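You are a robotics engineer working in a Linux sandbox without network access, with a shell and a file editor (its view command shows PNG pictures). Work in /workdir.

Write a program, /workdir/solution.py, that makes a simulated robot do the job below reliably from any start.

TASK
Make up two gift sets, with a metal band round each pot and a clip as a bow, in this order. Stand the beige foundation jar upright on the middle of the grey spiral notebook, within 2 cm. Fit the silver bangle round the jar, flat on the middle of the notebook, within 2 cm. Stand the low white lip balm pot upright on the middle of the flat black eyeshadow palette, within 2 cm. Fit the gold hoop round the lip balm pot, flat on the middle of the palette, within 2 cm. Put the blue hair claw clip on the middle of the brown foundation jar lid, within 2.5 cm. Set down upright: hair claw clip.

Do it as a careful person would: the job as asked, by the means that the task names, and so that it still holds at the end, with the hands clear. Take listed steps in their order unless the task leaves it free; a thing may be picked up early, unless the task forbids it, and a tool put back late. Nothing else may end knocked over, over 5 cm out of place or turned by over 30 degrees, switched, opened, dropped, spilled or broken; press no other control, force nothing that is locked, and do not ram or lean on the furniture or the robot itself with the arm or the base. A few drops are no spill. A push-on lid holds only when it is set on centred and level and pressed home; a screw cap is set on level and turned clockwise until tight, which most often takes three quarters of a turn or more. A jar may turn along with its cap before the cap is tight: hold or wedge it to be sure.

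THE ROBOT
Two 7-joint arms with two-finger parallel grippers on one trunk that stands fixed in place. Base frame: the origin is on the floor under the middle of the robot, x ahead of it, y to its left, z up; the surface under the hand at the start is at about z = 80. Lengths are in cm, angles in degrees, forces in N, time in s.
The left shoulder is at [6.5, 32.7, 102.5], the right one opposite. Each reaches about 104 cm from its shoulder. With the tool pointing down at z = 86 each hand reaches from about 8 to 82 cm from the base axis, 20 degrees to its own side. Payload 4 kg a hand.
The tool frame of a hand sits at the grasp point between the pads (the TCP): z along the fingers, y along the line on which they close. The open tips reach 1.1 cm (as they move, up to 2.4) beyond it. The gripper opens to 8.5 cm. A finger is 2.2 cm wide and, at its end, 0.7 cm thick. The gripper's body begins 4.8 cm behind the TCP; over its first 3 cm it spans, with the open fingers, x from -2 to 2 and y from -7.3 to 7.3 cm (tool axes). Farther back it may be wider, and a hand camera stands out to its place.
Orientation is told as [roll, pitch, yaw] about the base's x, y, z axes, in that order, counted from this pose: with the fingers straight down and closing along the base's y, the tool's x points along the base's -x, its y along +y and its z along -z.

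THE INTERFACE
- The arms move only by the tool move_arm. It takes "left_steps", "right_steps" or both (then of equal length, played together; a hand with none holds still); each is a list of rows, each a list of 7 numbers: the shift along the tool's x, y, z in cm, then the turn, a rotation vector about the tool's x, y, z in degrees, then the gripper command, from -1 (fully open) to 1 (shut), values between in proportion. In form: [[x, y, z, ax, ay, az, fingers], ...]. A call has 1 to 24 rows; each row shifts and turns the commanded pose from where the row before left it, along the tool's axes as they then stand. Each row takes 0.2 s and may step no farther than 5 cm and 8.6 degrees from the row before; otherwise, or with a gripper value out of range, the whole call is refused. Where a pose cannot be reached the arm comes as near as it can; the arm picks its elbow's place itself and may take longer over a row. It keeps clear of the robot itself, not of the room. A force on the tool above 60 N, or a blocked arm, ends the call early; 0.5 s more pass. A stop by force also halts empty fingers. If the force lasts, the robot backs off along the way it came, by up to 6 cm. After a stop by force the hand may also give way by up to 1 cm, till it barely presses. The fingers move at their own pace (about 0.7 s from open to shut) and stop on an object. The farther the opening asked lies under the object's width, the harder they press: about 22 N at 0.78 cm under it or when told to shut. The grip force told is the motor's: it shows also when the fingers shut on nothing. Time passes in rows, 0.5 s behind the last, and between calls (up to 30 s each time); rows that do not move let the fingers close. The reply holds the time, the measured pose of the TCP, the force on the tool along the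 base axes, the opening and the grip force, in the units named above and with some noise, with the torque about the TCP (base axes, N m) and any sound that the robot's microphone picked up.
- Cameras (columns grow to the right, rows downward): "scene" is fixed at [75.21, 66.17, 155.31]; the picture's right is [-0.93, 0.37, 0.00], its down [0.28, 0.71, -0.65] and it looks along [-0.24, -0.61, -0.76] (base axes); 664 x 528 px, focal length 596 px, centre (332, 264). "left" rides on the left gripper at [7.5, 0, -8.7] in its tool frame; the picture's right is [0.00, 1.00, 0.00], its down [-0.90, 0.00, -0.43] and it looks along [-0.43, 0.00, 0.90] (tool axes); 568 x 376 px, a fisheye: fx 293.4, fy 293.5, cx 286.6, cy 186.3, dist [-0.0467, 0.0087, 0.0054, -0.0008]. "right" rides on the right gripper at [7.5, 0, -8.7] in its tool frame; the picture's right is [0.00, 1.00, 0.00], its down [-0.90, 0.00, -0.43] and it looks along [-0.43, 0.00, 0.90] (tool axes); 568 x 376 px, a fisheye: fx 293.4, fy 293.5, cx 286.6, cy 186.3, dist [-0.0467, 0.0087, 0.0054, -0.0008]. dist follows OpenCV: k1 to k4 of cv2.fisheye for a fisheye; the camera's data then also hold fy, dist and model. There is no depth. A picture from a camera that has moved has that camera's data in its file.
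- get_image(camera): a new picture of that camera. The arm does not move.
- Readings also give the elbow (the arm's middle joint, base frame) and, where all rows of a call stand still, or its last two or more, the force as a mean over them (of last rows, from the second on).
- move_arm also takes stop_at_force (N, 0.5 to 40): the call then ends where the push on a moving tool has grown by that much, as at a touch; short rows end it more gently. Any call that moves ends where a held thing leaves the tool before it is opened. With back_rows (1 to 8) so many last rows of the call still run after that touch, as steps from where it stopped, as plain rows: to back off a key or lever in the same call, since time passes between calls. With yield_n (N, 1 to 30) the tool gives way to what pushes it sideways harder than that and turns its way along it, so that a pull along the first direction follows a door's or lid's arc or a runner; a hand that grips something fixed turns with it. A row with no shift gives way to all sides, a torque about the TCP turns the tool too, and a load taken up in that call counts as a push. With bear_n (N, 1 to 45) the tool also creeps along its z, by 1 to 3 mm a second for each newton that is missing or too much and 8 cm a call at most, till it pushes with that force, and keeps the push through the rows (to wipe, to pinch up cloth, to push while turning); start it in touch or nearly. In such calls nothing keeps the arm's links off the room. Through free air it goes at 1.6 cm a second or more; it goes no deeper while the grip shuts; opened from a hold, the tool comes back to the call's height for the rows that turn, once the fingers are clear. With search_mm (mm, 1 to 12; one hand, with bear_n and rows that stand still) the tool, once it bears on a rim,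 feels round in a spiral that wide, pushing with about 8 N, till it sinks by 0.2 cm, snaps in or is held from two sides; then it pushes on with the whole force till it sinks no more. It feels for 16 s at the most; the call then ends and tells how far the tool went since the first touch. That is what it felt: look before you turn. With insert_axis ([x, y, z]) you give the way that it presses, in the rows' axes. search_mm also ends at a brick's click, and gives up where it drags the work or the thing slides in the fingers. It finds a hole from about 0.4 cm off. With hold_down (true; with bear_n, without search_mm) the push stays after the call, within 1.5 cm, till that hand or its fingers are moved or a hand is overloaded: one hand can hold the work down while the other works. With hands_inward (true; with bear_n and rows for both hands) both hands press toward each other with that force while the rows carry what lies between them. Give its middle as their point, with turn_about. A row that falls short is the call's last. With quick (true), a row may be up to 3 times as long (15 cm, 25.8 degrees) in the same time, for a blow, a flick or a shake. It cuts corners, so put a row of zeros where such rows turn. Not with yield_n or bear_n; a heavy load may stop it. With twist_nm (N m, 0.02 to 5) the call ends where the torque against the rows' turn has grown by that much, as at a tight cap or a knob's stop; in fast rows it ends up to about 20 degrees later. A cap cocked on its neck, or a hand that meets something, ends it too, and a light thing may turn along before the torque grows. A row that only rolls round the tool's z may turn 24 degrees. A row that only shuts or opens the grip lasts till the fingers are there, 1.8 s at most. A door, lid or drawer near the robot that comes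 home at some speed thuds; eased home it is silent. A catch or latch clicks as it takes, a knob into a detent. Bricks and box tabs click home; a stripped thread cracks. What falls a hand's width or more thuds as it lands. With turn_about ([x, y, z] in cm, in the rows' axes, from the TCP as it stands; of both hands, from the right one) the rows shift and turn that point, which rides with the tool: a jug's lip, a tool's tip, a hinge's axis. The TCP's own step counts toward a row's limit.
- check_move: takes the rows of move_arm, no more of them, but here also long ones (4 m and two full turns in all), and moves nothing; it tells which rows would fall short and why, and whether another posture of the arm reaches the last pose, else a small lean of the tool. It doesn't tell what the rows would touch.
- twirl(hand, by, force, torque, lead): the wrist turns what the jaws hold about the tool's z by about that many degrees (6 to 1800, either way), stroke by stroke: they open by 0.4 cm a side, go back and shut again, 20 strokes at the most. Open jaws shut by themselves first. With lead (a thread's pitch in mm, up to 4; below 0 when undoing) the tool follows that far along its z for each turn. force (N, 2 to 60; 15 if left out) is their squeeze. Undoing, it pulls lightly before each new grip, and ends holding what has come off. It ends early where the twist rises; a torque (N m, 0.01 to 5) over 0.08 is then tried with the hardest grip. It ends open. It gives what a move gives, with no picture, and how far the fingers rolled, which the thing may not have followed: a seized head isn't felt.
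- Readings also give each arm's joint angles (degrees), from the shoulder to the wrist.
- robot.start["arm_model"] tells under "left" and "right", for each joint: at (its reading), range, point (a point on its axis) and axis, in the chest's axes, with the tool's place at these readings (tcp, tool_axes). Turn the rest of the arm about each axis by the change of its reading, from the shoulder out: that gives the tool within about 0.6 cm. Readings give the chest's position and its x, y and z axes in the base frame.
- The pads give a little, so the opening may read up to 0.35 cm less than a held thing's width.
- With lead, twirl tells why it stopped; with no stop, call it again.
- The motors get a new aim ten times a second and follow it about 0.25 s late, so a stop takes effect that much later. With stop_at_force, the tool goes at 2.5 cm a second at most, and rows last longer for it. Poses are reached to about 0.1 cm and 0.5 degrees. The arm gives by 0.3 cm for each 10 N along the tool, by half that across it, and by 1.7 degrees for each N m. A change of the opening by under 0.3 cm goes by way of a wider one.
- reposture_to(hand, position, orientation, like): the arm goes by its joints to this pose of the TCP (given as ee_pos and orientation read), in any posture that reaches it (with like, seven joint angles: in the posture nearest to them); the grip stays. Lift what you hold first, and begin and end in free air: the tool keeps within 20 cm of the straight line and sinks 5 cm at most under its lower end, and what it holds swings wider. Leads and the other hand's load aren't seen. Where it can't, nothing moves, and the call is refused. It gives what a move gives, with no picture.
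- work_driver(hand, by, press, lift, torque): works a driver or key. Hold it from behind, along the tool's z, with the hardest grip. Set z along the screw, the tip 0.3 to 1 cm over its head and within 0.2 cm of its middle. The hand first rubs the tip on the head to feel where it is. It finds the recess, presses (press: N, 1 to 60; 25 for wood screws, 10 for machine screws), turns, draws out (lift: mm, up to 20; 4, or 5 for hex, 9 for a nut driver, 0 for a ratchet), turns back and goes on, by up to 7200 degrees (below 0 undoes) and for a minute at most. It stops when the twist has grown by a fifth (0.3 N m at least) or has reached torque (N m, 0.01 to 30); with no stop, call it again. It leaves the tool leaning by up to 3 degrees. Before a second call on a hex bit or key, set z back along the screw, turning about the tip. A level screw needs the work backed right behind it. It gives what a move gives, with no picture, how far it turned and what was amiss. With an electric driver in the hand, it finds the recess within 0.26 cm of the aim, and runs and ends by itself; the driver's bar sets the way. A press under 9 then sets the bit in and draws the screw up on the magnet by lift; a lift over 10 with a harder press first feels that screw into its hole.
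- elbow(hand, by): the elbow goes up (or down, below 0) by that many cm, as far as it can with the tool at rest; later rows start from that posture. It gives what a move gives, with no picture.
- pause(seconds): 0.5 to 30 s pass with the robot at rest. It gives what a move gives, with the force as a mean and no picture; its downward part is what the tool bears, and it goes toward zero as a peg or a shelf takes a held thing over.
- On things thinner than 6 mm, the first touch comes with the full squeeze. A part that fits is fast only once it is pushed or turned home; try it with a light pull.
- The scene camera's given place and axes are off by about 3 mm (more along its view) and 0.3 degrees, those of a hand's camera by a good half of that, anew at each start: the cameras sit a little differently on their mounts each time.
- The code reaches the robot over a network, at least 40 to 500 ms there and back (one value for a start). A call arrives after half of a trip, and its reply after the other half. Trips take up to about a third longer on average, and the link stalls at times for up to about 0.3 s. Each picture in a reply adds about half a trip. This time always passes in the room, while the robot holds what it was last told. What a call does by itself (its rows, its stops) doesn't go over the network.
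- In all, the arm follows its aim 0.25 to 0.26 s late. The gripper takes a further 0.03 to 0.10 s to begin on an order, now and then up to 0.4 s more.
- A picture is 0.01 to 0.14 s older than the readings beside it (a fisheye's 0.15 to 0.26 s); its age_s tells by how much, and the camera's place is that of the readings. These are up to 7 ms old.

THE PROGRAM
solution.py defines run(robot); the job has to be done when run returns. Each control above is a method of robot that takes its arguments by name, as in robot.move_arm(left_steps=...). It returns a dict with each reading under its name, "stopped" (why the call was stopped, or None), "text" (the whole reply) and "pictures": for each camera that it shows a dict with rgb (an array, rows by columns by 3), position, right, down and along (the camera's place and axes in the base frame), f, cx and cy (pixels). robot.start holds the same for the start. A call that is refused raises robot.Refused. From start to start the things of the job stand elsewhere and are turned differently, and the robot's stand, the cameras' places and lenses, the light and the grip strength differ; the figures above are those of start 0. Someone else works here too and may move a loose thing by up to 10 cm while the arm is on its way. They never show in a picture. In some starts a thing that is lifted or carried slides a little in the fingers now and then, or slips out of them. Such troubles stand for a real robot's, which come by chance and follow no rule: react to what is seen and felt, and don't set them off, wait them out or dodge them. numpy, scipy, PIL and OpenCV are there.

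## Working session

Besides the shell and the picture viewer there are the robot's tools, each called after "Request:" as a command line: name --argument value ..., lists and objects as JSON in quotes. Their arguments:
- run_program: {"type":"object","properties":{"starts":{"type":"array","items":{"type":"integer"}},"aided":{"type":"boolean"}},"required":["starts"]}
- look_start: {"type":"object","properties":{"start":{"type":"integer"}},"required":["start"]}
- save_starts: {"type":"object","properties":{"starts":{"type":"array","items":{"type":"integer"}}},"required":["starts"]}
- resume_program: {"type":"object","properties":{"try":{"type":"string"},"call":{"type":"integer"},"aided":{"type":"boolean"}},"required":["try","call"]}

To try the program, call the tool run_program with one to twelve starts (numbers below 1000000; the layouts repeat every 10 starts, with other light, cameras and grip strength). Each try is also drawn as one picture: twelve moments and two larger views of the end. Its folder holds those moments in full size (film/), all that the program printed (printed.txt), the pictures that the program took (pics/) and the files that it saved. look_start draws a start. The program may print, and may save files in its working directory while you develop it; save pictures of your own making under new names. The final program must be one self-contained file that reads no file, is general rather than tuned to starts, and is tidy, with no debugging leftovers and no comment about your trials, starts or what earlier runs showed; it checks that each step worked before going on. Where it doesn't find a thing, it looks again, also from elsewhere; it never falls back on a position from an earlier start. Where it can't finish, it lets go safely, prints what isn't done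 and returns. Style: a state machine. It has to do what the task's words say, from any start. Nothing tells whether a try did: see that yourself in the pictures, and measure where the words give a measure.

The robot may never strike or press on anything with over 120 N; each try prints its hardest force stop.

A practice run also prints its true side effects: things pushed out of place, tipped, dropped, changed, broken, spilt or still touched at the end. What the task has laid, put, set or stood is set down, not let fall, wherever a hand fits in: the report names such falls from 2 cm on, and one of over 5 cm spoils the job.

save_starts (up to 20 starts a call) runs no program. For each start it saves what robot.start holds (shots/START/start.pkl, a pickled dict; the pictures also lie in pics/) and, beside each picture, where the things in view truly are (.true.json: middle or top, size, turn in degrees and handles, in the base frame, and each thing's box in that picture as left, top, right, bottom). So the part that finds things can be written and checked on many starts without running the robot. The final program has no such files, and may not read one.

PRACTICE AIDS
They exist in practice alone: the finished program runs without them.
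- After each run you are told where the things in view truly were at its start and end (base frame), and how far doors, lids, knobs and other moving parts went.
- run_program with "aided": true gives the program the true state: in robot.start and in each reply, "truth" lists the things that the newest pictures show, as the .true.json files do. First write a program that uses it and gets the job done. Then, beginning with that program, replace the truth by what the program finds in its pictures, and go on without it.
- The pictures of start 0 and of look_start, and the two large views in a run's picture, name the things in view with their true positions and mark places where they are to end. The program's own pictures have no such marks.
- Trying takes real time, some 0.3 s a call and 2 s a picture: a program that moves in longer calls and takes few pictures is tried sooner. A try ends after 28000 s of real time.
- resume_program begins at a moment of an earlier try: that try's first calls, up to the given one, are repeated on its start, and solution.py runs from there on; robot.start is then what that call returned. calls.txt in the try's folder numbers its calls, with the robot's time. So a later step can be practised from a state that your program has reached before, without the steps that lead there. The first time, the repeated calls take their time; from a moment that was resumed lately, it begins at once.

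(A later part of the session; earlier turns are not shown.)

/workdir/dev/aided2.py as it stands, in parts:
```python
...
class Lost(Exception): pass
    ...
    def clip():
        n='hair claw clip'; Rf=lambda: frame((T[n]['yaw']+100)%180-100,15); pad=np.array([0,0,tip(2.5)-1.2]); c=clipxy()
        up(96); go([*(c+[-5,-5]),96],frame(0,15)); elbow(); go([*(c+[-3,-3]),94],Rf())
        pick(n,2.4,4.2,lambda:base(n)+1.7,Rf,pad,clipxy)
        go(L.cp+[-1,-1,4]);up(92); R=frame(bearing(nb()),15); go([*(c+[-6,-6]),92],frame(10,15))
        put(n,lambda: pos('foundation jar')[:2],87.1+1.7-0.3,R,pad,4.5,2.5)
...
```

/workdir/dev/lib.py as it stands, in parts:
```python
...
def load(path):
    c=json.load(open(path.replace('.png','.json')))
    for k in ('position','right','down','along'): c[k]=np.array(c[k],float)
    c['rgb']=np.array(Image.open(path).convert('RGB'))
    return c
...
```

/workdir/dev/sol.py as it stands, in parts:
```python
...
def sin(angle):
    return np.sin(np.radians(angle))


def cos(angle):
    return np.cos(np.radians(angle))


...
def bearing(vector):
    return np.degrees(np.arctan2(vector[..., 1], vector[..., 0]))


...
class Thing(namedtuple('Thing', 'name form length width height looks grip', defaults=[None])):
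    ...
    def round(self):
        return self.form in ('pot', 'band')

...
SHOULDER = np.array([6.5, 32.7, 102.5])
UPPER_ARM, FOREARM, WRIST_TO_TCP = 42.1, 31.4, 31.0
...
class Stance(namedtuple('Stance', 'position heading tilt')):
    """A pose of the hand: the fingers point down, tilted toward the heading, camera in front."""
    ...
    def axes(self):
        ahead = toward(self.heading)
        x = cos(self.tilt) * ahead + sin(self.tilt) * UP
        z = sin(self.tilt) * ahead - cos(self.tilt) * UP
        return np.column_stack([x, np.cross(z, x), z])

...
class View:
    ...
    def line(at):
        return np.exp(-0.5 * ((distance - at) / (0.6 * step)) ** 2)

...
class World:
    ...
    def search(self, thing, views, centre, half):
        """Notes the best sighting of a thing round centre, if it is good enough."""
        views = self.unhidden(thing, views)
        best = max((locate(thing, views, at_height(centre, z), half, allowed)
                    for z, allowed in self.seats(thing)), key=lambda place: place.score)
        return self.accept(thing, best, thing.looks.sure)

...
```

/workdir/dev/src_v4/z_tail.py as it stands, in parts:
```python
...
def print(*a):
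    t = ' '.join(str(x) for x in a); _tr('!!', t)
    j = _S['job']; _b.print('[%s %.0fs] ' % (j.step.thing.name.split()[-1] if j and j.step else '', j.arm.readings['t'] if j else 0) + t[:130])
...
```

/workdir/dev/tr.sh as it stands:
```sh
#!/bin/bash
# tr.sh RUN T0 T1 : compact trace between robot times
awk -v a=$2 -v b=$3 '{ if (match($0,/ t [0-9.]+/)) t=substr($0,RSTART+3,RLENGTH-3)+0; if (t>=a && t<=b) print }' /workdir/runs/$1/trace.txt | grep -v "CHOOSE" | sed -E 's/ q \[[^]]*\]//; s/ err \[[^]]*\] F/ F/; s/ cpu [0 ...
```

```bash
cd /workdir/dev; ./tr.sh 017_start74 540 945 175 | cut -c1-175 | grep -v "^  mv 1  t" | head -150
```

```text
  mv 27  t 550.4 [72.71, 30.35, 92.67] h-66 t30 F [0.7, 0.0, 0.9] w 5.61 0.0  
  pic 35
  see lip balm pot OK 0.35 [74.99, 26.16, 80.0] yaw 0 lean 0 err [-0.11, 0.46] tilt 0 yaw -125.0 z [80.0, 82.2]
== APPROACH lip balm pot t 551.6
  grasp lip balm pot [74.88, 26.81, 82.74] h-80 t38 cost 0.78 yaw 0
  mv 4  t 554.9 [75.07, 26.62, 88.18] h-80 t38 F [0.5, -0.4, -0.3] w 5.61 0.0  
  pic 36
  see lip balm pot OK 0.42 [74.84, 26.01, 80.0] yaw 0 lean 0 err [-0.26, 0.31] tilt 0 yaw -125.0 z [80.0, 82.2]
== GRIP lip balm pot t 557.1
  mv 6 s3 t 561.1 [74.97, 26.45, 82.6] h-80 t38 F [0.2, -0.3, 0.2] w 5.61 0.1  
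== CARRY lip balm pot t 562.4
  mv 12  t 567.4 [64.02, 23.04, 84.38] h-56 t38 F [-0.7, -0.2, 1.0] w 4.97 0.1  
  DROP lip balm pot d 10.2 z 81.5
!! Setback in CARRY: test drop
== RECOVER lip balm pot t 568.5
== LAY_DOWN lip balm pot t 569.6
  mv 2  t 571.9 [63.98, 23.24, 85.96] h-56 t38 F [-0.1, -0.4, 0.2] w 4.5 26.7  
  mv 8  t 574.2 [74.12, 28.17, 85.97] h-79 t38 F [0.5, 0.2, -0.2] w 4.5 26.5  
  mv 26 s3 t 578.3 [74.07, 28.43, 84.37] h-79 t38 F [1.0, -1.2, 0.7] w 4.5 26.1 STOP13 the force on the tool changed by as much as was asked; the commanded  
  mv 3  t 580.6 [74.07, 28.31, 87.26] h-79 t38 F [0.1, 0.4, -0.1] w 5.66 0.2  
== FIND lip balm pot t 580.6
  mv 5  t 583.2 [73.32, 32.8, 92.61] h-79 t30 F [0.7, -0.9, -0.7] w 5.66 0.0  
  pic 37
  mv 12  t 589.1 [65.37, 45.91, 92.77] h-64 t50 F [0.6, -1.0, -0.3] w 5.66 0.1  
  pic 38
  mv 23  t 599.3 [56.08, 19.06, 92.56] h26 t50 F [-0.5, 0.3, -0.4] w 5.66 0.0  
  pic 39
  see lip balm pot no 0.24 [73.7, 28.57, 80.0] yaw 0 lean 0 err [-0.4, 0.27] tilt 0 yaw -129.0 z [80.0, 82.2]
  mv 19  t 613.3 [41.92, 29.71, 108.07] h-0 t35 F [0.5, 0.0, -0.6] w 5.66 0.0  
  mv 28  t 634.3 [69.57, 14.77, 92.51] h71 t40 F [0.9, 1.2, 0.1] w 5.66 0.1  
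  pic 40
  see lip balm pot no 0.20 [73.7, 28.57, 80.0] yaw 0 lean 0 err [-0.4, 0.27] tilt 0 yaw -129.0 z [80.0, 82.2]
  mv 22  t 649.6 [57.47, 39.26, 92.85] h-34 t50 F [0.1, 0.1, 0.5] w 5.66 0.0  
  pic 41
  see lip balm pot no 0.23 [73.65, 28.62, 80.0] yaw 0 lean 0 err [-0.45, 0.32] tilt 0 yaw -129.0 z [80.0, 82.2]
  mv 18  t 658.7 [42.14, 29.95, 107.84] h-0 t35 F [-0.1, 0.1, -0.1] w 5.66 0.0  
  mv 28  t 680.1 [78.04, 41.17, 99.0] h-40 t35 F [0.1, 0.0, 0.9] w 5.66 0.0  
  pic 42
  mv 7  t 683.9 [69.48, 32.75, 99.01] h-40 t35 F [-0.2, -0.2, -0.2] w 5.66 0.0  
  pic 43
  mv 7  t 687.8 [61.04, 24.44, 98.97] h-40 t35 F [-0.1, 0.8, 0.3] w 5.66 0.0  
  pic 44
  mv 7  t 691.7 [52.62, 15.85, 99.06] h-40 t35 F [-0.3, 0.7, 1.0] w 5.66 0.1  
  pic 45
  mv 7  t 695.7 [44.02, 7.43, 98.93] h-40 t30 F [0.3, 0.7, 0.9] w 5.66 0.0  
  pic 46
  mv 13  t 701.5 [63.06, -8.52, 98.59] h-36 t30 F [0.5, 0.0, 0.1] w 5.66 0.1  
  pic 47
  mv 9  t 706.3 [74.28, 3.1, 98.54] h-40 t30 F [0.1, -0.4, -0.3] w 5.66 0.1  
  pic 48
  see lip balm pot OK 0.32 [73.72, 28.45, 80.0] yaw 0 lean 0 err [-0.38, 0.15] tilt 0 yaw -129.0 z [80.0, 82.2]
== APPROACH lip balm pot t 707.4
  grasp lip balm pot [73.44, 29.05, 82.74] h-65 t38 cost 0.18 yaw 0
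  mv 23  t 717.9 [73.59, 28.89, 87.45] h-65 t38 F [0.1, -1.3, -0.3] w 5.66 0.0  
  pic 49
  see lip balm pot OK 0.44 [73.92, 28.5, 80.0] yaw 0 lean 0 err [-0.18, 0.2] tilt 0 yaw -129.0 z [80.0, 82.2]
== GRIP lip balm pot t 721.5
  mv 6 s3 t 724.8 [73.56, 29.06, 82.74] h-65 t38 F [1.5, -0.1, 0.4] w 5.66 0.1  
== CARRY lip balm pot t 726.1
  mv 16  t 731.8 [60.35, 14.04, 85.65] h-65 t38 F [0.1, 0.2, -0.6] w 4.5 25.5  
== AIM lip balm pot t 732.7
  pic 50
  see eyeshadow palette OK 0.34 [60.89, 13.76, 80.0] yaw 41 lean 0 err [-0.21, 0.36] tilt 0 yaw -139.0 z [80.0, 80.9]
== PUT lip balm pot t 733.9
  mv 16 s3 t 738.8 [60.64, 14.3, 84.21] h-65 t38 F [-0.3, 1.0, 0.6] w 4.5 25.7 STOP10 the force on the tool changed by as much as was asked; the commanded  
  mv 3  t 741.2 [60.73, 14.17, 87.26] h-65 t38 F [0.6, -0.6, -0.8] w 5.61 0.0  
== CHECK lip balm pot t 741.2
  mv 5  t 743.5 [58.76, 18.15, 94.15] h-64 t30 F [0.1, 0.6, -0.5] w 5.61 0.1  
  pic 51
  see lip balm pot OK 0.94 [60.82, 13.76, 81.5] yaw 0 lean 0 err [-13.28, -14.54] tilt 0 yaw -129.0 z [80.0, 82.2]
  see eyeshadow palette OK 0.60 [60.89, 13.76, 80.0] yaw 41 lean 0 err [-0.21, 0.36] tilt 0 yaw -139.0 z [80.0, 80.9]
== FIND hoop t 744.7
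  mv 12  t 751.5 [75.22, 2.48, 92.51] h-56 t30 F [0.0, -0.4, 0.1] w 7.2 0.0  
  pic 52
  see hoop OK 0.44 [78.49, -1.49, 80.0] yaw 0 lean 0 err [-0.21, 0.31] tilt 0 yaw -32.0 z [80.0, 80.3]
== APPROACH hoop t 752.7
  grasp hoop [78.43, -1.47, 81.87] h-19 t25 cost 0.52 yaw 326
  mv 8  t 756.4 [78.23, -1.47, 84.81] h-19 t25 F [-0.5, -0.2, 0.7] w 7.2 0.1  
  pic 53
  see hoop OK 0.41 [78.44, -1.54, 80.0] yaw 326 lean 0 err [-0.26, 0.26] tilt 0 yaw -32.0 z [80.0, 80.3]
== GRIP hoop t 757.5
  mv 2  t 759.1 [78.38, -1.41, 83.31] h-17 t25 F [0.8, -0.7, -0.9] w 7.2 0.0  
  mv 4 s3 t 760.8 [78.31, -1.4, 81.91] h-17 t25 F [0.1, 1.1, 1.2] w 7.2 0.4 STOP4 the force on the tool changed by as much as was asked; the commanded p 
== CARRY hoop t 761.9
  mv 2  t 764.2 [78.19, -1.71, 83.1] h-17 t25 F [0.0, -0.3, 0.5] w 5.79 30.6  
  mv 17  t 768.3 [62.78, 10.77, 88.07] h11 t25 F [0.0, -0.4, -0.1] w 6.53 0.0  
  DROP hoop d 3.6 z 85.6
!! Setback in CARRY: test drop
== RECOVER hoop t 769.4
  mv 4  t 772.1 [63.11, 10.94, 91.89] h11 t25 F [-0.7, -0.8, -0.2] w 4.52 0.2  
== FIND hoop t 772.1
  mv 5  t 775.7 [58.03, 10.08, 92.66] h9 t30 F [0.2, -0.2, 1.2] w 7.19 0.1  
  pic 54
  mv 11  t 783.7 [43.26, 7.83, 92.82] h9 t50 F [-0.4, -0.3, -0.6] w 7.19 0.1  
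  pic 55
  mv 19  t 794.3 [50.42, 26.62, 92.57] h-51 t50 F [0.8, -0.5, -0.3] w 7.19 0.0  
  pic 56
  see eyeshadow palette OK 0.47 [60.69, 13.46, 80.0] yaw 42 lean 0 err [-0.41, 0.06] tilt 0 yaw -139.0 z [80.0, 80.9]
  see hair claw clip OK 0.69 [69.84, 12.59, 80.0] yaw 33 lean 0 err [-0.75, -0.17] tilt 0 yaw -125.0 z [80.0, 83.2]
  see lip balm pot OK 0.63 [60.67, 13.41, 81.5] yaw 0 lean 0 err [-0.33, -0.09] tilt 0 yaw -129.0 z [81.5, 83.7]
  see hoop no 0.08 [59.87, 13.56, 81.5] yaw 0 lean 0 err [-6.03, 5.06] tilt 0 yaw -28.0 z [80.0, 80.3]
  see hoop OK 0.60 [65.35, 8.54, 80.0] yaw 0 lean 0 err [-0.55, 0.04] tilt 0 yaw -28.0 z [80.0, 80.3]
== APPROACH hoop t 799.5
  grasp hoop [65.64, 8.52, 81.79] h-5 t15 cost 4.99 yaw 190
  mv 14  t 815.7 [42.88, 29.92, 92.72] h-31 t43 F [0.2, -0.5, 1.2] w 7.19 0.1  ['left hand out of reach, approached as far as the arm can: row 8 (row 8: joint 4 at its end (1 
  mv 24  t 826.8 [42.18, 29.99, 91.22] h0 t35 F [0.0, 0.4, 0.2] w 7.19 0.2  ['left hand out of reach, approached as far as the arm can: row 6 (row 6: joint 4 at its end (1 is 
  mv 17  t 831.1 [65.82, 8.15, 85.48] h-5 t15 F [2.1, -0.5, 6.6] w 7.35 2.5  
  pic 57
  see hoop OK 0.38 [65.35, 8.54, 80.0] yaw 190 lean 0 err [-0.35, 0.14] tilt 0 yaw -27.0 z [80.0, 80.3]
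== GRIP hoop t 835.6
  mv 3  t 837.7 [65.39, 8.53, 82.8] h-11 t15 F [-0.7, 0.0, -0.1] w 7.21 0.2  
  mv 4 s3 t 839.2 [65.26, 8.47, 81.82] h-11 t15 F [0.1, -0.4, 0.5] w 7.21 0.1 STOP4 the force on the tool changed by as much as was asked; the commanded p 
== CARRY hoop t 840.5
  mv 5  t 842.9 [65.26, 8.78, 88.01] h-11 t15 F [0.4, -0.2, -0.8] w 5.82 30.6  
  mv 6  t 844.8 [62.29, 12.03, 88.2] h-10 t15 F [-0.2, -0.1, 0.1] w 6.48 0.1  
  DROP hoop d 2.3 z 85.8
!! Setback in CARRY: test drop
== RECOVER hoop t 845.9
  mv 4  t 848.5 [62.17, 12.05, 91.94] h-10 t15 F [-0.8, -0.4, -0.6] w 4.48 0.1  
== FIND hoop t 848.5
  mv 5  t 852.3 [57.19, 10.98, 92.61] h10 t30 F [0.5, 0.3, 0.5] w 7.18 0.1  
  pic 58
  mv 11  t 860.8 [42.37, 8.38, 92.5] h10 t50 F [0.4, -0.1, -0.3] w 7.18 0.0  
  pic 59
  mv 18  t 873.2 [49.22, 27.25, 92.69] h-50 t50 F [-0.1, 0.0, 1.0] w 7.18 0.2  
  pic 60
  see eyeshadow palette OK 0.49 [59.54, 14.46, 80.0] yaw 40 lean 0 err [-0.36, 0.06] tilt 0 yaw -139.0 z [80.0, 80.9]
  see hair claw clip OK 0.69 [70.32, 12.71, 80.0] yaw 36 lean 0 err [-0.69, -0.17] tilt 0 yaw -122.0 z [80.0, 83.2]
  see hoop no 0.03 [59.32, 12.81, 81.5] yaw 0 lean 0 err [-11.18, 6.91] tilt 0 yaw -6.0 z [80.0, 80.3]
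  see hoop OK 0.45 [69.9, 6.0, 80.0] yaw 0 lean 0 err [-0.6, 0.1] tilt 0 yaw -6.0 z [80.0, 80.3]
== APPROACH hoop t 876.4
  grasp hoop [69.91, 5.98, 81.64] h-41 t5 cost 0.25 yaw 274
  mv 14  t 892.1 [43.54, 29.55, 92.66] h-27 t43 F [0.7, 0.0, 0.5] w 7.18 0.1  ['left hand out of reach, approached as far as the arm can: row 7 (row 7: joint 4 at its end (1 i
  mv 32  t 908.8 [55.63, 30.04, 100.25] h-3 t32 F [-0.1, 0.9, -1.1] w 7.18 0.0  
  mv 17  t 913.1 [70.03, 5.83, 84.82] h-40 t5 F [0.0, -0.6, -0.4] w 7.18 0.0  
  pic 61
  see hoop OK 0.43 [70.15, 6.2, 80.0] yaw 274 lean 0 err [-0.35, 0.3] tilt 0 yaw -6.0 z [80.0, 80.3]
== GRIP hoop t 916.6
  mv 2  t 918.4 [70.33, 6.08, 83.29] h-47 t5 F [0.1, 0.0, 0.3] w 7.18 0.0  
  mv 4 s3 t 920.0 [70.31, 6.06, 81.66] h-47 t5 F [-0.8, -1.0, 2.0] w 7.18 0.3 STOP4 the force on the tool changed by as much as was asked; the commanded p 
== CARRY hoop t 921.1
  mv 2  t 922.8 [70.45, 6.2, 83.05] h-47 t5 F [0.6, 0.5, 0.2] w 5.83 31.2  
  mv 10  t 925.7 [60.98, 13.44, 87.62] h-45 t5 F [-0.3, -0.5, -1.8] w 5.83 30.8  
== AIM hoop t 928.0
  pic 62
  band [-0.23, 0.05, 2.02] tilt 5.0 true ([0.05, 0.04, 2.04], 0)
!! Setback in AIM: the lip balm pot is no longer where it was
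== RECOVER hoop t 929.2
== LAY_DOWN hoop t 931.8
  mv 2 s3 t 935.0 [60.83, 13.28, 87.6] h-45 t5 F [0.4, -0.1, -0.3] w 5.83 30.9  
```

```bash
cd /workdir/dev; cat qs.py; python3 qs.py 017; python3 qs.py 016; python3 - <<'E'
import pickle
s=pickle.load(open('/workdir/shots/0/start.pkl','rb'))
for j in s['arm_model']['left']['joints'] if 'joints' in s['arm_model']['left'] else s['arm_model']['left']: print(j)
E
```

```text
import sys,re,glob,os,numpy as np
for p in sys.argv[1:]:
  for d in sorted(glob.glob('/workdir/runs/%s*'%p)):
    st=''; prev=None; Q=[]; shown=0
    for l in open(d+'/trace.txt'):
        if l.startswith('=='): st=l.split(' t ')[0][3:]
        m=re.search(r' t ([\d.]+) (\[.*?\]) h(-?\d+) t(-?\d+) .* q (\[.*?\])',l)
        if not m or st.startswith('PREP'): continue
        q=eval(m[5]); Q.append(q); cur=(st,m[1],np.round(eval(m[2])).astype(int).tolist(),'h'+m[3],'t'+m[4],q)
        if prev and q[5]<0<=prev[5][5] and shown<1: print('   ',prev,'\n ->',cur); shown+=1
        prev=cur
    Q=np.array(Q); print(os.path.basename(d),'min',Q.min(0).tolist(),'max',Q.max(0).tolist())
    ('FIND foundation jar', '134.5', [44, 26, 94], 'h-77', 't50', [-73, 55, -76, 118, 5, 37, 82]) 
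 -> ('APPROACH foundation jar', '152.5', [48, 6, 91], 'h5', 't32', [80, 29, 46, 115, -172, -20, 125])
017_start70 min [-164, -78, -176, 41, -175, -89, -175] max [95, 72, 73, 145, 170, 102, 170]
    ('FIND foundation jar', '130.6', [51, 31, 93], 'h-46', 't50', [-72, 45, -66, 127, -36, 10, 104]) 
 -> ('FIND foundation jar', '145.0', [45, 11, 93], 'h14', 't50', [23, 35, -50, 128, -91, -74, 33])
017_start71 min [-175, -83, -174, 46, -165, -100, -133] max [70, 53, 38, 146, 121, 117, 158]
    ('FIND foundation jar', '117.5', [50, 30, 93], 'h-46', 't50', [-73, 44, -66, 129, -36, 9, 104]) 
 -> ('FIND foundation jar', '132.2', [44, 11, 93], 'h14', 't50', [24, 36, -51, 128, -92, -76, 32])
017_start72 min [-175, -91, -176, 40, -176, -76, -176] max [126, 74, 146, 145, 168, 111, 169]
    ('FIND foundation jar', '124.1', [57, 25, 93], 'h-51', 't50', [-55, 44, -58, 118, -40, 13, 102]) 
 -> ('FIND foundation jar', '136.8', [50, 6, 93], 'h9', 't50', [23, 39, -49, 118, -86, -72, 42])
017_start73 min [-175, -72, -170, 40, -125, -99, -138] max [101, 62, 48, 145, 168, 117, 152]
    ('FIND foundation jar', '120.3', [45, 0, 93], 'h1', 't50', [62, 29, -5, 120, 86, 48, -139]) 
 -> ('FIND foundation jar', '127.7', [54, 18, 93], 'h-59', 't50', [-51, 48, -66, 118, 176, -10, -112])
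017_start74 min [-175, -98, -176, 37, -176, -101, -139] max [108, 81, 68, 145, 176, 106, 171]
    ('FIND bangle', '207.0', [46, 1, 93], 'h-6', 't30', [52, 23, 2, 111, 41, 31, -78]) 
 -> ('FIND bangle', '214.2', [48, 20, 93], 'h-81', 't50', [2, 33, 24, 114, 114, -73, -35])
017_start75 min [-163, -64, -145, 48, -95, -89, -143] max [97, 74, 59, 145, 154, 93, 138]
016_start60 min [-38, -16, -41, 49, -48, 18, -72] max [77, 66, 54, 124, 26, 76, 124]
016_start61 min [-38, -16, -42, 30, -63, 15, -71] max [41, 72, 58, 124, 23, 89, 115]
    ('FIND hoop', '224.2', [76, 1, 93], 'h-24', 't30', [32, 49, 17, 62, -20, 42, 12]) 
 -> ('FIND hoop', '229.9', [65, 12, 93], 'h-39', 't50', [-23, 42, -46, 111, -19, -7, 56])
016_start62 min [-154, -64, -176, 36, -172, -59, -72] max [82, 74, 53, 124, 49, 81, 152]
016_start63 min [-50, -17, -78, 45, -45, 13, -75] max [68, 64, 54, 126, 49, 84, 124]
016_start64 min [-43, -18, -36, 39, -54, 24, -75] max [62, 68, 36, 123, 18, 82, 119]
    ('FIND bangle', '155.8', [41, 6, 93], 'h5', 't50', [83, 25, 18, 129, 80, 40, -143]) 
 -> ('FIND bangle', '165.1', [49, 24, 93], 'h-55', 't50', [-64, 45, -68, 128, 151, -9, -84])
016_start65 min [-175, -78, -168, 47, -104, -9, -143] max [89, 54, 60, 145, 151, 114, 145]
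016_start66 min [-36, -18, -44, 55, -89, 8, -76] max [74, 62, 72, 130, 22, 76, 139]
016_start67 min [-36, -16, -51, 38, -100, 0, -67] max [59, 68, 40, 124, 19, 86, 148]
    ('FIND hoop', '249.6', [72, 0, 93], 'h-10', 't30', [43, 47, 27, 68, -16, 39, -9]) 
 -> ('FIND hoop', '257.0', [58, 3, 93], 'h-10', 't50', [75, 36, 46, 118, -2, -9, -33])
016_start68 min [-175, -51, -151, 43, -96, -9, -118] max [87, 65, 56, 141, 39, 112, 162]
016_start69 min [-34, -18, -35, 48, -42, 18, -74] max [61, 66, 58, 125, 18, 78, 123]
at
range
point
axis
slides
tcp
tool_axes
```

```bash
cd /workdir/runs; grep -h "out of reach" 017_start74/trace.txt | head -3 | cut -c1-900; echo; grep -c "out of reach" 016*/trace.txt 017*/trace.txt 012*/trace.txt; python3 - <<'E'
import pickle
s=pickle.load(open('/workdir/shots/0/start.pkl','rb'))
m=s['arm_model']['left']
for k in m: print(k,m[k])
E
```

```text
  mv 20  t 145.2 [41.87, 30.26, 93.01] h-30 t43 err [0.0, 0.0, 0.0] q [-70, 15, -53, 145, 82, -20, -36] F [-0.1, 0.2, -0.2] w 6.01 0.1  ['left hand out of reach, approached as far as the arm can: row 14 (row 14: joint 4 at its end (1 is at the shoulder); short by 0.1 cm and 6.0 degrees)']
  mv 14  t 815.7 [42.88, 29.92, 92.72] h-31 t43 err [0.0, 0.0, 0.0] q [-57, 14, -40, 145, 78, -24, -33] F [0.2, -0.5, 1.2] w 7.19 0.1  ['left hand out of reach, approached as far as the arm can: row 8 (row 8: joint 4 at its end (1 is at the shoulder); short by 0.5 cm and 7.0 degrees)']
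  mv 24  t 826.8 [42.18, 29.99, 91.22] h0 t35 err [0.0, 0.0, 0.0] q [-107, -30, -86, 145, -96, 36, 95] F [0.0, 0.4, 0.2] w 7.19 0.2  ['left hand out of reach, approached as far as the arm can: row 6 (row 6: joint 4 at its end (1 is at the shoulder); short by 3.4 cm and 0.0 degrees)']

016_start60/trace.txt:0
016_start61/trace.txt:0
016_start62/trace.txt:0
016_start63/trace.txt:0
016_start64/trace.txt:0
016_start65/trace.txt:1
016_start66/trace.txt:0
016_start67/trace.txt:0
016_start68/trace.txt:0
016_start69/trace.txt:0
017_start70/trace.txt:3
017_start71/trace.txt:15
017_start72/trace.txt:11
017_start73/trace.txt:8
017_start74/trace.txt:9
017_start75/trace.txt:1
012_start30/trace.txt:0
012_start31/trace.txt:0
012_start32/trace.txt:0
012_start33/trace.txt:0
012_start34/trace.txt:0
012_start35/trace.txt:0
012_start36/trace.txt:0
012_start37/trace.txt:0
012_start38/trace.txt:0
012_start39/trace.txt:0
at [118.02, -36.72, 80.65, 96.45, 36.19, 90.3, 140.57]
range [[-175.0, 175.0], [-126.0, 126.0], [-175.0, 175.0], [2.0, 145.0], [-175.0, 175.0], [-117.0, 117.0], [-175.0, 175.0]]
point [[6.0, 33.0, -12.84], [6.47, 32.75, 0.0], [12.95, 43.55, 16.86], [18.53, 54.26, 34.1], [34.32, 40.64, 34.61], [42.5, 33.91, 34.68], [42.51, 33.89, 17.94]]
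axis [[0.0, 0.0, -1.0], [0.8828, -0.4698, 0.0], [0.2809, 0.5278, 0.8016], [0.515, 0.6219, -0.5899], [0.7732, -0.6341, 0.0065], [0.6342, 0.7732, 0.0006], [0.0014, -0.0003, -1.0]]
slides [False, False, False, False, False, False, False]
tcp [42.53, 33.89, 3.73]
tool_axes [[-1.0, -0.0013, -0.0014], [-0.0013, 1.0, -0.0003], [0.0014, -0.0003, -1.0]]
```

```bash
cd /workdir/dev; cat > t19.py <<'E'
import sys,re,glob,os,numpy as np
from sol import *
def geo(s):
    along = s.axes[:, 2]; line = s.position - WRIST_TO_TCP * along - SHOULDER
    span = np.linalg.norm(line, axis=-1)
    corner = (FOREARM ** 2 + span ** 2 - UPPER_ARM ** 2) / (2 * FOREARM * span)
    slope = np.degrees(np.arcsin(line[..., 2] / span) - np.arccos(np.clip(corner, -1, 1)))
    turn = s.heading - bearing(line)
    bend = np.degrees(np.arccos(cos(slope) * cos(turn) * sin(s.tilt) - sin(slope) * cos(s.tilt)))
    return span,bend,turn
if __name__=='__main__':
  A=[]
  for p in sys.argv[1:]:
    for d in sorted(glob.glob('/workdir/runs/%s*'%p)):
      st=''; bad=False
      for l in open(d+'/trace.txt'):
        if l.startswith('=='): st=l.split(' t ')[0][3:]
        m=re.search(r' t ([\d.]+) (\[.*?\]) h(-?\d+) t(-?\d+) .* q (\[.*?\])',l)
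        if not m or st.startswith('PREP'): continue
        q=eval(m[5]); s=Stance(np.array(eval(m[2])),int(m[3]),int(m[4]))
        now=q[5]<0 or abs(q[0])>110 or abs(q[6])>155 or 'out of reach' in l
        if now and not bad: print(os.path.basename(d)[-2:],st[:12],m[1],'from',prev,'to',(s.position.round().tolist(),s[1:],np.round(geo(s)).tolist(),q),'SHORT' if 'out of reach' in l else '')
        bad=now; prev=(s.position.round().tolist(),s[1:],np.round(geo(s)).tolist(),q)
        if not now: A.append((*geo(s),*q))
  A=np.array(A); print(np.percentile(A,[0,1,5,50,95,99,100],0).round())
E
python3 t19.py 012 016 017 | sed 's/\.0//g' | cut -c1-200
```

```text
31 CARRY bangle 150.4 from ([55, 2, 91], (-63, 40), [43, 28, -45], [-7, 37, -38, 108, -20, 12, 63]) to ([55, 2, 85], (-63, 50), [39, 39, -49], [-24, 62, -62, 116, -44, -14, 107]) 
37 PUT bangle 170.5 from ([53, 2, 91], (-64, 40), [41, 28, -45], [4, 31, -22, 112, -61, 18, 100]) to ([53, 2, 84], (-64, 40), [40, 27, -45], [-12, 49, -48, 114, -70, -4, 120]) 
62 FIND hoop 229.9 from ([76, 1, 93], (-24, 30), [63, 39, 0], [32, 49, 17, 62, -20, 42, 12]) to ([65, 12, 93], (-39, 50), [41, 25, -31], [-23, 42, -46, 111, -19, -7, 56]) 
62 APPROACH hoo 284.7 from ([61, 3, 93], (-9, 50), [42, 26, 32], [-100, -53, -109, 110, -109, 24, 65]) to ([77, 4, 87], (5, 20), [68, 59, 32], [-154, -61, -176, 43, -172, -59, 147]) 
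62 FIND hair cl 340.6 from ([52, 10, 94], (6, 30), [43, 33, 45], [-95, -63, -80, 107, -72, 62, 21]) to ([52, 10, 94], (6, 30), [43, 33, 45], [-122, -25, -150, 108, 13, 27, -49]) 
62 LEAVE hair c 397.2 from ([48, -5, 100], (-9, 30), [50, 44, 44], [-101, -28, -136, 94, -5, 40, -30]) to ([42, 30, 108], (0, 35), [36, 38, 9], [-145, 17, -156, 123, 20, 39, -23]) 
65 FIND bangle 165.1 from ([41, 6, 93], (5, 50), [33, 48, 75], [83, 25, 18, 129, 80, 40, -143]) to ([49, 24, 93], (-55, 50), [33, 48, -75], [-64, 45, -68, 128, 151, -9, -84]) 
65 GRIP bangle 217.6 from ([43, 29, 92], (4, 28), [28, 13, 17], [-104, -34, -83, 136, -73, 42, 66]) to ([61, 7, 83], (19, 0), [61, 61, 44], [-134, -61, -125, 66, -48, 75, -14]) 
65 FIND lip bal 252.8 from ([45, -2, 94], (-8, 30), [44, 34, 46], [-99, -28, -137, 107, -4, 27, -34]) to ([45, -2, 94], (-8, 30), [44, 34, 46], [-115, -24, -160, 108, 22, 28, -57]) 
65 LEAVE hair c 423.6 from ([45, -2, 100], (-9, 30), [46, 42, 45], [-95, -24, -132, 101, -3, 37, -33]) to ([42, 30, 108], (0, 35), [36, 38, 9], [-140, 17, -154, 123, 23, 40, -27]) 
68 FIND hoop 257 from ([72, 0, 93], (-10, 30), [61, 39, 20], [43, 47, 27, 68, -16, 39, -9]) to ([58, 3, 93], (-10, 50), [39, 27, 33], [75, 36, 46, 118, -2, -9, -33]) 
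68 FIND hoop 285.4 from ([42, 30, 108], (0, 35), [36, 38, 8], [63, -23, 35, 125, 39, 47, -47]) to ([46, 31, 92], (-8, 37), [25, 10, -9], [-121, -28, -95, 141, -96, 42, 106]) 
68 CHECK hoop 314 from ([38, 9, 94], (28, 50), [38, 64, 102], [-76, -35, -132, 117, 37, 44, -118]) to ([58, 19, 97], (28, 0), [59, 72, 43], [-152, -36, -151, 74, -17, 75, -28]) 
70 APPROACH fou 152.5 from ([44, 26, 94], (-77, 50), [38, 64, -104], [-73, 55, -76, 118, 5, 37, 82]) to ([48, 6, 91], (5, 32), [41, 32, 52], [80, 29, 46, 115, -172, -20, 125]) 
70 FIND bangle 334.5 from ([43, 5, 95], (6, 50), [35, 49, 73], [-74, -36, -118, 123, 47, 17, -105]) to ([51, 6, 95], (-26, 50), [31, 22, 9], [-146, -19, -176, 131, 170, 20, -175]) SHORT
70 GRIP bangle 391.7 from ([44, 29, 93], (0, 35), [25, 7, 11], [-102, -28, -86, 141, -88, 32, 84]) to ([63, 7, 83], (-1, 0), [63, 64, 23], [-136, -64, -123, 60, -50, 78, 5]) 
70 FIND bangle 432.3 from ([44, -1, 93], (-9, 30), [42, 31, 45], [-84, -39, -112, 110, -40, 31, -2]) to ([47, 18, 93], (-84, 50), [40, 62, -98], [-163, -40, -131, 114, 109, -89, -28]) 
70 FIND hoop 799.1 from ([51, 14, 93], (10, 30), [40, 31, 46], [68, 23, 42, 116, 10, 23, -50]) to ([47, 33, 93], (-65, 50), [39, 63, -101], [-43, 30, -10, 117, 125, -58, -41]) 
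70 FIND hoop 881 from ([54, 28, 93], (-67, 50), [44, 60, -91], [-46, 39, -34, 107, -44, 45, 120]) to ([42, 7, 93], (7, 50), [33, 48, 74], [29, 36, -52, 128, -91, -76, 33]) 
70 FIND hair cl 958.8 from ([50, 15, 94], (11, 30), [39, 32, 47], [-102, -28, -118, 115, -18, 26, -21]) to ([50, 15, 94], (11, 30), [39, 32, 47], [-118, -21, -142, 115, 14, 25, -52]) 
70 APPROACH hai 1033.4 from ([56, 5, 87], (18, 22), [51, 41, 57], [-105, -64, -98, 90, -60, 61, -8]) to ([56, 5, 86], (18, 22), [51, 39, 57], [-130, -40, -158, 92, 5, 36, -56]) 
70 LEAVE hair c 1071.4 from ([44, 0, 100], (-24, 30), [43, 31, 24], [-110, -15, -148, 109, 0, 30, -16]) to ([42, 30, 108], (0, 35), [36, 39, 9], [-145, 17, -157, 123, 20, 40, -23]) 
71 FIND foundat 145 from ([51, 31, 93], (-46, 50), [33, 48, -75], [-72, 45, -66, 127, -36, 10, 104]) to ([45, 11, 93], (14, 50), [33, 48, 74], [23, 35, -50, 128, -91, -74, 33]) 
71 FIND foundat 212.7 from ([45, 12, 93], (16, 50), [33, 48, 75], [-83, -37, -120, 128, 59, 15, -121]) to ([50, 32, 92], (-44, 50), [33, 48, -75], [-164, -47, -105, 128, 91, -97, -32]) 
71 FIND foundat 277.8 from ([45, 12, 93], (16, 50), [33, 48, 75], [-75, -83, -70, 127, -82, 52, 12]) to ([50, 32, 93], (-44, 50), [32, 48, -74], [-161, -55, -96, 128, -91, 108, 148]) 
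71 APPROACH lip 720.9 from ([42, 16, 93], (21, 40), [32, 43, 75], [-78, -36, -106, 128, -2, 18, -58]) to ([70, 10, 87], (10, 38), [53, 27, 40], [-143, -46, -164, 88, 33, 20, -67]) 
71 FIND lip bal 785.7 from ([49, 12, 93], (-4, 40), [33, 23, 37], [-106, -24, -131, 127, -127, 0, 98]) to ([42, 30, 108], (0, 35), [36, 38, 8], [-146, 16, -158, 123, -160, -39, 158]) 
71 FIND lip bal 865 from ([58, 26, 93], (-49, 50), [39, 45, -66], [-54, 44, -57, 116, -40, 12, 102]) to ([63, 4, 93], (41, 30), [62, 67, 82], [51, 49, 22, 64, -165, -64, 96]) 
71 FIND lip bal 925.9 from ([49, 12, 93], (-4, 40), [33, 22, 36], [-88, -49, -91, 127, -91, 36, 55]) to ([74, 44, 93], (-40, 42), [59, 52, -66], [-175, -76, -86, 73, -120, 109, 99]) SHORT
71 FIND hair cl 1037.7 from ([41, 10, 93], (10, 50), [31, 49, 78], [-78, -33, -126, 130, 69, 21, -133]) to ([48, 29, 93], (-50, 50), [31, 49, -78], [-160, -48, -102, 131, 94, -100, -28]) 
71 APPROACH hai 1071.2 from ([43, 30, 91], (0, 35), [24, 9, 10], [-106, -31, -87, 144, -94, 36, 92]) to ([43, 30, 90], (0, 35), [23, 13, 9], [-111, -37, -86, 145, -98, 44, 96]) SHORT
71 CARRY hair c 1089.8 from ([59, 14, 86], (7, 38), [41, 23, 39], [-108, -58, -108, 112, -89, 31, 38]) to ([52, 7, 86], (-63, 38), [39, 28, -50], [-123, -60, -102, 116, -101, 86, 122]) 
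72 FIND foundat 132.2 from ([50, 30, 93], (-46, 50), [32, 48, -75], [-73, 44, -66, 129, -36, 9, 104]) to ([44, 11, 93], (14, 50), [33, 49, 76], [24, 36, -51, 128, -92, -76, 32]) 
72 FIND bangle 375.4 from ([47, 1, 95], (4, 50), [39, 46, 68], [67, 26, 6, 118, 78, 42, -130]) to ([56, 19, 95], (-57, 50), [39, 46, -67], [-52, 45, -65, 116, 168, -13, -107]) 
72 GRIP bangle 437.1 from ([49, 25, 95], (0, 35), [31, 12, 17], [-102, -34, -89, 129, -77, 36, 63]) to ([67, 2, 83], (-1, 5), [66, 65, 27], [-143, -61, -149, 50, -27, 69, -12]) 
72 FIND bangle 463.4 from ([48, -5, 93], (-10, 30), [47, 33, 43], [-97, -37, -128, 101, -24, 30, -17]) to ([46, 13, 93], (-69, 50), [33, 48, -74], [-158, -30, -139, 128, 96, -70, -32]) 
72 LAY_DOWN lip 581.4 from ([62, 20, 86], (-55, 38), [46, 35, -59], [-15, 40, -17, 103, -54, 27, 105]) to ([63, 17, 86], (15, 38), [44, 25, 43], [4, 43, -36, 106, -89, -47, 64]) 
72 FIND lip bal 628.9 from ([44, 12, 92], (15, 50), [32, 49, 76], [-76, -91, -62, 129, -84, 64, 14]) to ([49, 32, 93], (-45, 50), [32, 49, -76], [-161, -55, -95, 129, -89, 109, 149]) 
72 FIND hoop 731.9 from ([39, 6, 93], (5, 50), [31, 50, 78], [-68, -37, -119, 130, 62, 16, -127]) to ([53, 7, 93], (-22, 51), [31, 29, 13], [-145, -24, -174, 132, 168, 26, -176]) SHORT
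72 FIND hoop 891.6 from ([46, 1, 93], (3, 50), [38, 45, 67], [-74, -90, -66, 118, -89, 63, 12]) to ([55, 19, 92], (-57, 50), [38, 45, -67], [-144, -62, -94, 118, -102, 111, 133]) 
72 FIND hair cl 1055.2 from ([48, 4, 93], (7, 50), [38, 46, 68], [-75, -82, -74, 118, -85, 51, 12]) to ([56, 23, 93], (-53, 50), [37, 45, -67], [-148, -58, -98, 119, -100, 106, 135]) 
72 PUT hair cla 1092.7 from ([47, -5, 92], (-9, 15), [53, 48, 39], [-104, -42, -126, 87, -33, 55, -7]) to ([53, -6, 92], (-10, 15), [57, 51, 34], [-122, -40, -150, 78, -15, 53, -19]) 
73 FIND foundat 136.8 from ([57, 25, 93], (-51, 50), [38, 46, -68], [-55, 44, -58, 118, -40, 13, 102]) to ([50, 6, 93], (9, 50), [37, 45, 66], [23, 39, -49, 118, -86, -72, 42]) 
73 FIND bangle 257 from ([41, 7, 93], (7, 50), [32, 49, 77], [-72, -36, -120, 128, 58, 17, -120]) to ([48, 25, 93], (-54, 50), [32, 49, -77], [-155, -47, -103, 129, 93, -99, -31]) 
73 GRIP bangle 306.5 from ([47, 26, 95], (0, 35), [29, 11, 16], [-99, -32, -86, 134, -79, 33, 67]) to ([66, 4, 82], (-9, 0), [67, 70, 17], [-142, -65, -135, 47, -40, 79, 2]) 
73 FIND bangle 340.1 from ([51, -3, 93], (-22, 30), [46, 23, 22], [-106, -35, -130, 103, -43, 28, 20]) to ([48, 14, 93], (-67, 50), [34, 47, -72], [-156, -32, -135, 126, -86, 72, 145]) 
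73 FIND bangle 610.8 from ([41, -1, 92], (-25, 40), [33, 20, 32], [-90, -24, -132, 127, -125, 3, 99]) to ([74, 44, 96], (-40, 35), [62, 58, -63], [-175, -71, -86, 64, -111, 106, 92]) SHORT
73 APPROACH lip 729.7 from ([61, 23, 95], (-68, -1), [60, 72, -57], [4, 39, -13, 69, 9, 73, 51]) to ([60, 26, 89], (5, 44), [34, 21, 19], [23, 29, 11, 125, -33, -18, 15]) 
73 FIND hair cl 1015.6 from ([42, 7, 93], (7, 50), [33, 48, 75], [101, 30, 46, 130, 74, 26, -138]) to ([50, 25, 93], (-53, 50), [33, 48, -75], [-67, 47, -70, 128, 168, -8, -100]) 
73 PUT hair cla 1067.2 from ([47, -6, 92], (-16, 15), [53, 47, 32], [-96, -56, -100, 86, -58, 70, 14]) to ([52, -8, 92], (-16, 15), [57, 51, 29], [-121, -41, -150, 76, -17, 54, -13]) 
73 LEAVE hair c 1089.8 from ([48, -5, 100], (-26, 30), [48, 34, 22], [-110, -24, -144, 97, -12, 34, -6]) to ([42, 30, 108], (0, 35), [36, 38, 9], [-162, 15, -168, 123, 11, 38, -13]) 
74 FIND foundat 127.7 from ([45, 0, 93], (1, 50), [37, 45, 67], [62, 29, -5, 120, 86, 48, -139]) to ([54, 18, 93], (-59, 50), [38, 46, -68], [-51, 48, -66, 118, 176, -10, -112]) 
74 FIND foundat 195.5 from ([45, 3, 93], (4, 50), [36, 46, 69], [-76, -96, -60, 121, -90, 70, 13]) to ([54, 21, 92], (-56, 50), [37, 46, -69], [-147, -56, -100, 121, -98, 104, 138]) 
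74 APPROACH ban 428.8 from ([40, -8, 88], (-8, 31), [43, 33, 58], [-110, -29, -156, 123, -151, 6, 100]) to ([61, -11, 87], (86, -20), [65, 63, 117], [-132, -65, -120, 50, -72, 85, -91]) 
74 FIND lip bal 599.3 from ([65, 46, 93], (-64, 50), [60, 77, -99], [-39, 52, -9, 70, -45, 73, 117]) to ([56, 19, 93], (26, 50), [38, 45, 66], [84, 47, 68, 120, -176, -9, 114]) 
74 FIND hoop 794.3 from ([43, 8, 93], (9, 50), [33, 48, 74], [107, 36, 60, 129, 59, 17, -122]) to ([50, 27, 93], (-51, 50), [33, 48, -74], [-68, 48, -70, 127, 176, -8, -109]) 
74 FIND hoop 873.2 from ([42, 8, 92], (10, 50), [33, 49, 76], [-79, -35, -126, 128, 66, 20, -129]) to ([49, 27, 93], (-50, 50), [32, 48, -75], [-156, -49, -101, 129, 92, -101, -32]) 
74 FIND lip bal 1017.2 from ([41, 10, 94], (10, 50), [31, 50, 78], [-75, -98, -49, 131, -83, 78, 16]) to ([62, 15, 97], (40, 0), [64, 78, 58], [-137, -65, -86, 57, -71, 106, -22]) 
74 FIND hair cl 1239.1 from ([38, 2, 93], (-1, 50), [33, 48, 75], [108, 30, 45, 130, 74, 27, -137]) to ([48, 20, 93], (-61, 50), [33, 49, -75], [-59, 45, -68, 128, 153, -10, -86]) 
74 APPROACH hai 1279.4 from ([45, 27, 92], (0, 35), [26, 9, 15], [-104, -33, -90, 139, -91, 35, 82]) to ([45, 27, 86], (0, 34), [24, 20, 14], [-122, -34, -113, 144, -120, 33, 109]) 
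75 FIND bangle 214.2 from ([46, 1, 93], (-6, 30), [42, 31, 46], [52, 23, 2, 111, 41, 31, -78]) to ([48, 20, 93], (-81, 50), [41, 61, -97], [2, 33, 24, 114, 114, -73, -35]) 
75 FIND bangle 450.3 from ([41, 7, 95], (6, 50), [32, 49, 75], [97, 23, 36, 130, 73, 35, -135]) to ([49, 26, 94], (-53, 50), [33, 49, -76], [-70, 43, -70, 127, 154, -13, -88]) 
75 APPROACH ban 487.5 from ([42, 30, 108], (0, 35), [36, 38, 9], [-30, -18, -27, 122, -15, 39, 12]) to ([42, 30, 91], (0, 34), [23, 7, 9], [-106, -31, -86, 145, -95, 36, 94]) SHORT
75 FIND bangle 540.5 from ([44, -1, 93], (-9, 30), [42, 31, 45], [-85, -38, -112, 110, -40, 32, -1]) to ([47, 18, 93], (-84, 50), [41, 62, -98], [-163, -40, -131, 113, 109, -89, -28]) 
75 CARRY lip ba 731.4 from ([60, 13, 86], (10, 38), [43, 25, 44], [47, 38, 20, 110, 68, 15, -108]) to ([55, 18, 86], (13, 38), [36, 26, 46], [67, 39, 48, 123, 79, -1, -125]) 
[[  24.    5. -119. -110.  -98. -156.   30. -164.    0. -154.]
 [  33.   23. -104. -102.  -40. -110.   41.  -84.   12. -121.]
 [  38.   26.  -97.  -28.    8.  -35.   46.  -44.   20.  -82.]
 [  56.   48.  -21.   17.   43.   -5.   82.  -17.   46.   29.]
 [  67.   77.   77.   54.   64.   27.  118.   24.   75.  112.]
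 [  69.   84.  102.   71.   69.   55.  128.   66.   84.  123.]
 [  71.   96.  114.  108.   81.   72.  144.  111.   97.  148.]]
```

```bash
cd /workdir/dev; python3 - <<'E'
import re,glob,numpy as np
E=[];big=[]
for f in glob.glob('/workdir/runs/01[2567]*/trace.txt'):
    for l in open(f):
        m=re.search(r'err (\[.*?\]) q',l)
        if m and 'out of reach' not in l and 'stopped' not in l:
            e=np.linalg.norm(eval(m[1])); E.append(e)
            if e>0.55 or e==0: big.append((f[14:25],l[:150]))
print(len(E),np.percentile(E,[50,90,99,99.9,100]).round(2)); print(len(big))
for b in big[:14]: print(b)
E
grep -h "short\|reach" /workdir/runs/01[2567]*/trace.txt | sed -E 's/.*\[.left hand/left hand/' | sed -E 's/[0-9.]+/N/g' | sort | uniq -c | sort -rn | head; cat t12.py
```

```text
4225 [0.15 0.31 0.51 0.63 0.75]
85
('015_start55', '  mv 19  t 91.1 [59.77, 13.23, 88.73] h-50 t32 err [0.0, 0.0, 0.0] q [-7, 35, -24, 105, -20, 18, 58] F [-0.4, 0.0, -0.2] w 4.67 33.3  \n')
('015_start55', '  mv 8  t 93.3 [58.06, 8.5, 88.77] h-14 t32 err [0.0, 0.0, 0.0] q [46, 31, 24, 110, -28, 10, 12] F [-1.4, -0.8, 1.6] w 5.19 0.7  \n')
('015_start55', '  mv 1  t 157.3 [70.93, 7.09, 98.71] h-38 t30 err [0.0, 0.0, 0.0] q [7, 39, -19, 71, 4, 42, 17] F [-0.4, 0.1, 0.9] w 5.98 0.0  \n')
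('015_start51', '  mv 1  t 231.4 [75.7, 10.83, 98.66] h-50 t30 err [0.0, 0.0, 0.0] q [3, 46, -15, 56, -9, 55, 42] F [0.2, -0.2, -0.1] w 6.0 0.0  \n')
('015_start51', '  mv 1  t 393.3 [75.86, 10.42, 98.68] h-50 t30 err [0.0, 0.0, 0.0] q [2, 47, -20, 56, -4, 55, 39] F [1.0, -0.3, -0.2] w 5.58 0.1  \n')
('015_start51', '  mv 8  t 526.6 [76.26, 10.3, 98.73] h-50 t30 err [0.56, -0.26, 0.01] q [3, 48, -18, 54, -5, 55, 40] F [1.0, 0.4, 0.8] w 5.58 0.0  \n')
('012_start37', '  mv 1  t 213.2 [59.22, 20.36, 84.32] h-79 t38 err [0.0, 0.0, 0.0] q [-6, 44, 2, 96, -54, 52, 125] F [-0.4, -0.4, 0.3] w 5.6 0.1  \n')
('016_start61', '  mv 1  t 107.7 [54.93, 2.24, 86.58] h-67 t32 err [0.0, 0.0, 0.0] q [6, 38, -21, 102, -28, 21, 71] F [-0.7, 0.2, -0.2] w 6.04 0.1  \n')
('015_start53', '  mv 19  t 96.0 [60.62, 13.76, 88.61] h-47 t32 err [0.0, 0.0, 0.0] q [-5, 35, -21, 104, -23, 19, 58] F [-0.9, 0.5, -1.6] w 4.68 22.9  \n')
('015_start53', '  mv 8  t 98.3 [60.54, 5.75, 88.58] h-55 t32 err [0.0, 0.0, 0.0] q [4, 38, -19, 98, -20, 22, 55] F [-0.7, 0.7, 0.0] w 5.21 0.0  \n')
('015_start53', '  mv 1  t 161.3 [53.16, -6.86, 86.49] h-70 t32 err [0.0, 0.0, 0.0] q [26, 39, -7, 97, -41, 24, 75] F [0.6, -0.2, 0.4] w 6.02 0.0  \n')
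('015_start53', '  mv 1  t 933.0 [55.81, 6.0, 82.94] h-84 t22 err [0.0, 0.0, 0.0] q [8, 44, -16, 91, -15, 38, 76] F [-0.4, -0.4, -0.5] w 4.15 0.1  \n')
('015_start53', '  mv 1  t 1013.8 [55.82, 6.21, 82.97] h-82 t22 err [0.0, 0.0, 0.0] q [4, 45, -22, 92, -8, 36, 70] F [0.4, -0.8, 0.6] w 4.19 0.1  \n')
('016_start66', '  mv 1  t 107.2 [52.91, -7.91, 86.62] h-71 t32 err [0.0, 0.0, 0.0] q [16, 42, -25, 96, -12, 20, 50] F [0.7, 1.0, -0.2] w 6.08 0.0  \n')
     43 left hand out of reach, approached as far as the arm can: row N (row N: joint N at its end (N is at the shoulder); short by N cm and N degrees)']
     26 left hand out of reach, approached as far as the arm can: row N (row N: joint N, N at its end (N is at the shoulder); short by N cm and N degrees)']
      3 left hand out of reach, approached as far as the arm can: row N (row N: the arm would meet the robot's body; short by N cm and N degrees)"]
      3 !! Setback in GRIP: the arm does not reach its goal
from h import *
import pickle,os
def world_full(r):
    f='/tmp/wf_%s.pkl'%r
    L,V,W,mk=world_of(r); T=L[7]['truth']
    for th in THINGS:
        c=at_height(true_xy(T,th),80); W.note(th,locate(th,V,c,1.5))
    for th in (BANGLE,HOOP): W.places[th]=W.places[th]._replace(yaw=T[tname(th)]['yaw'])
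    return W
ax=np.array([[-1,1,0],[-1,-1,0],[0,0,2**.5]])/2**.5
ims=[]
for r in sys.argv[1:]:
    W=world_full(r); c=W.table.point(32,16); P=lattice(c,(22,34),0.08,ax); hh=W.heights()[cell(P)]
    im=np.ascontiguousarray(cv2.applyColorMap(np.clip(np.sqrt((hh-80)/14)*255,0,255).astype(np.uint8),cv2.COLORMAP_TURBO)[...,::-1]); im[W.table.inset(P)<0]//=2
    px=lambda p:(int((p-c)@ax[1]/0.08+P.shape[1]/2),int((p-c)@ax[0]/0.08+P.shape[0]/2))
    for k,step in enumerate(STEPS):
        th,host,seat=step[:3]; pl=W.places[th]; t0=time.time()
        st,cost=W.grasp(th,W.top(host),[]); hold=Hold(th,st.axes.T@(pl.foot-st.position),st.tilt,pl.yaw-st.heading,th.width)
        del W.places[th]; foot=at_height(W.top(host),W.top(seat)[2]); above=W.top(host)[2]-foot[2]+2.0
        entry=(5.5 if th is CLIP else 0,above); goal=W.setting(hold,foot,entry,st.heading,[host])
        start=st; body=np.vstack([hand_points(th.width),(pl.foot+th.hull(pl.yaw)-st.position)@st.axes])
        g=goal.backed(*entry)
        way=W.route(start,g,body,th); F=np.array([s.placed(hold.foot) for s in way])
        for f,s in zip(F,way): cv2.circle(im,px(f),2+int(f[2]-81),[(255,255,255),(200,200,200),(255,0,255),(255,255,0),(0,255,255)][k],1)
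        print(r[-2:],th.name[:12],'h%.0f t%.0f c%.1f -> h%.0f'%(st.heading,st.tilt,cost,goal.heading),'strain %.1f'%g.strain(),'min inset %.1f h%.0f'%(W.table.inset(F).min(),way[W.table.inset(F).argmin()].heading),'z',''.join('%x'%min(15,int(round(z-80))) for z in F[:,2]),'%.1fs'%(time.time()-t0))
        W.note(th,Place(foot,goal.heading+hold.yaw))
    ims.append(im)
Image.fromarray(np.vstack([np.hstack(ims[k:k+2]) for k in range(0,len(ims),2)])).save('/workdir/v/a.png')
```

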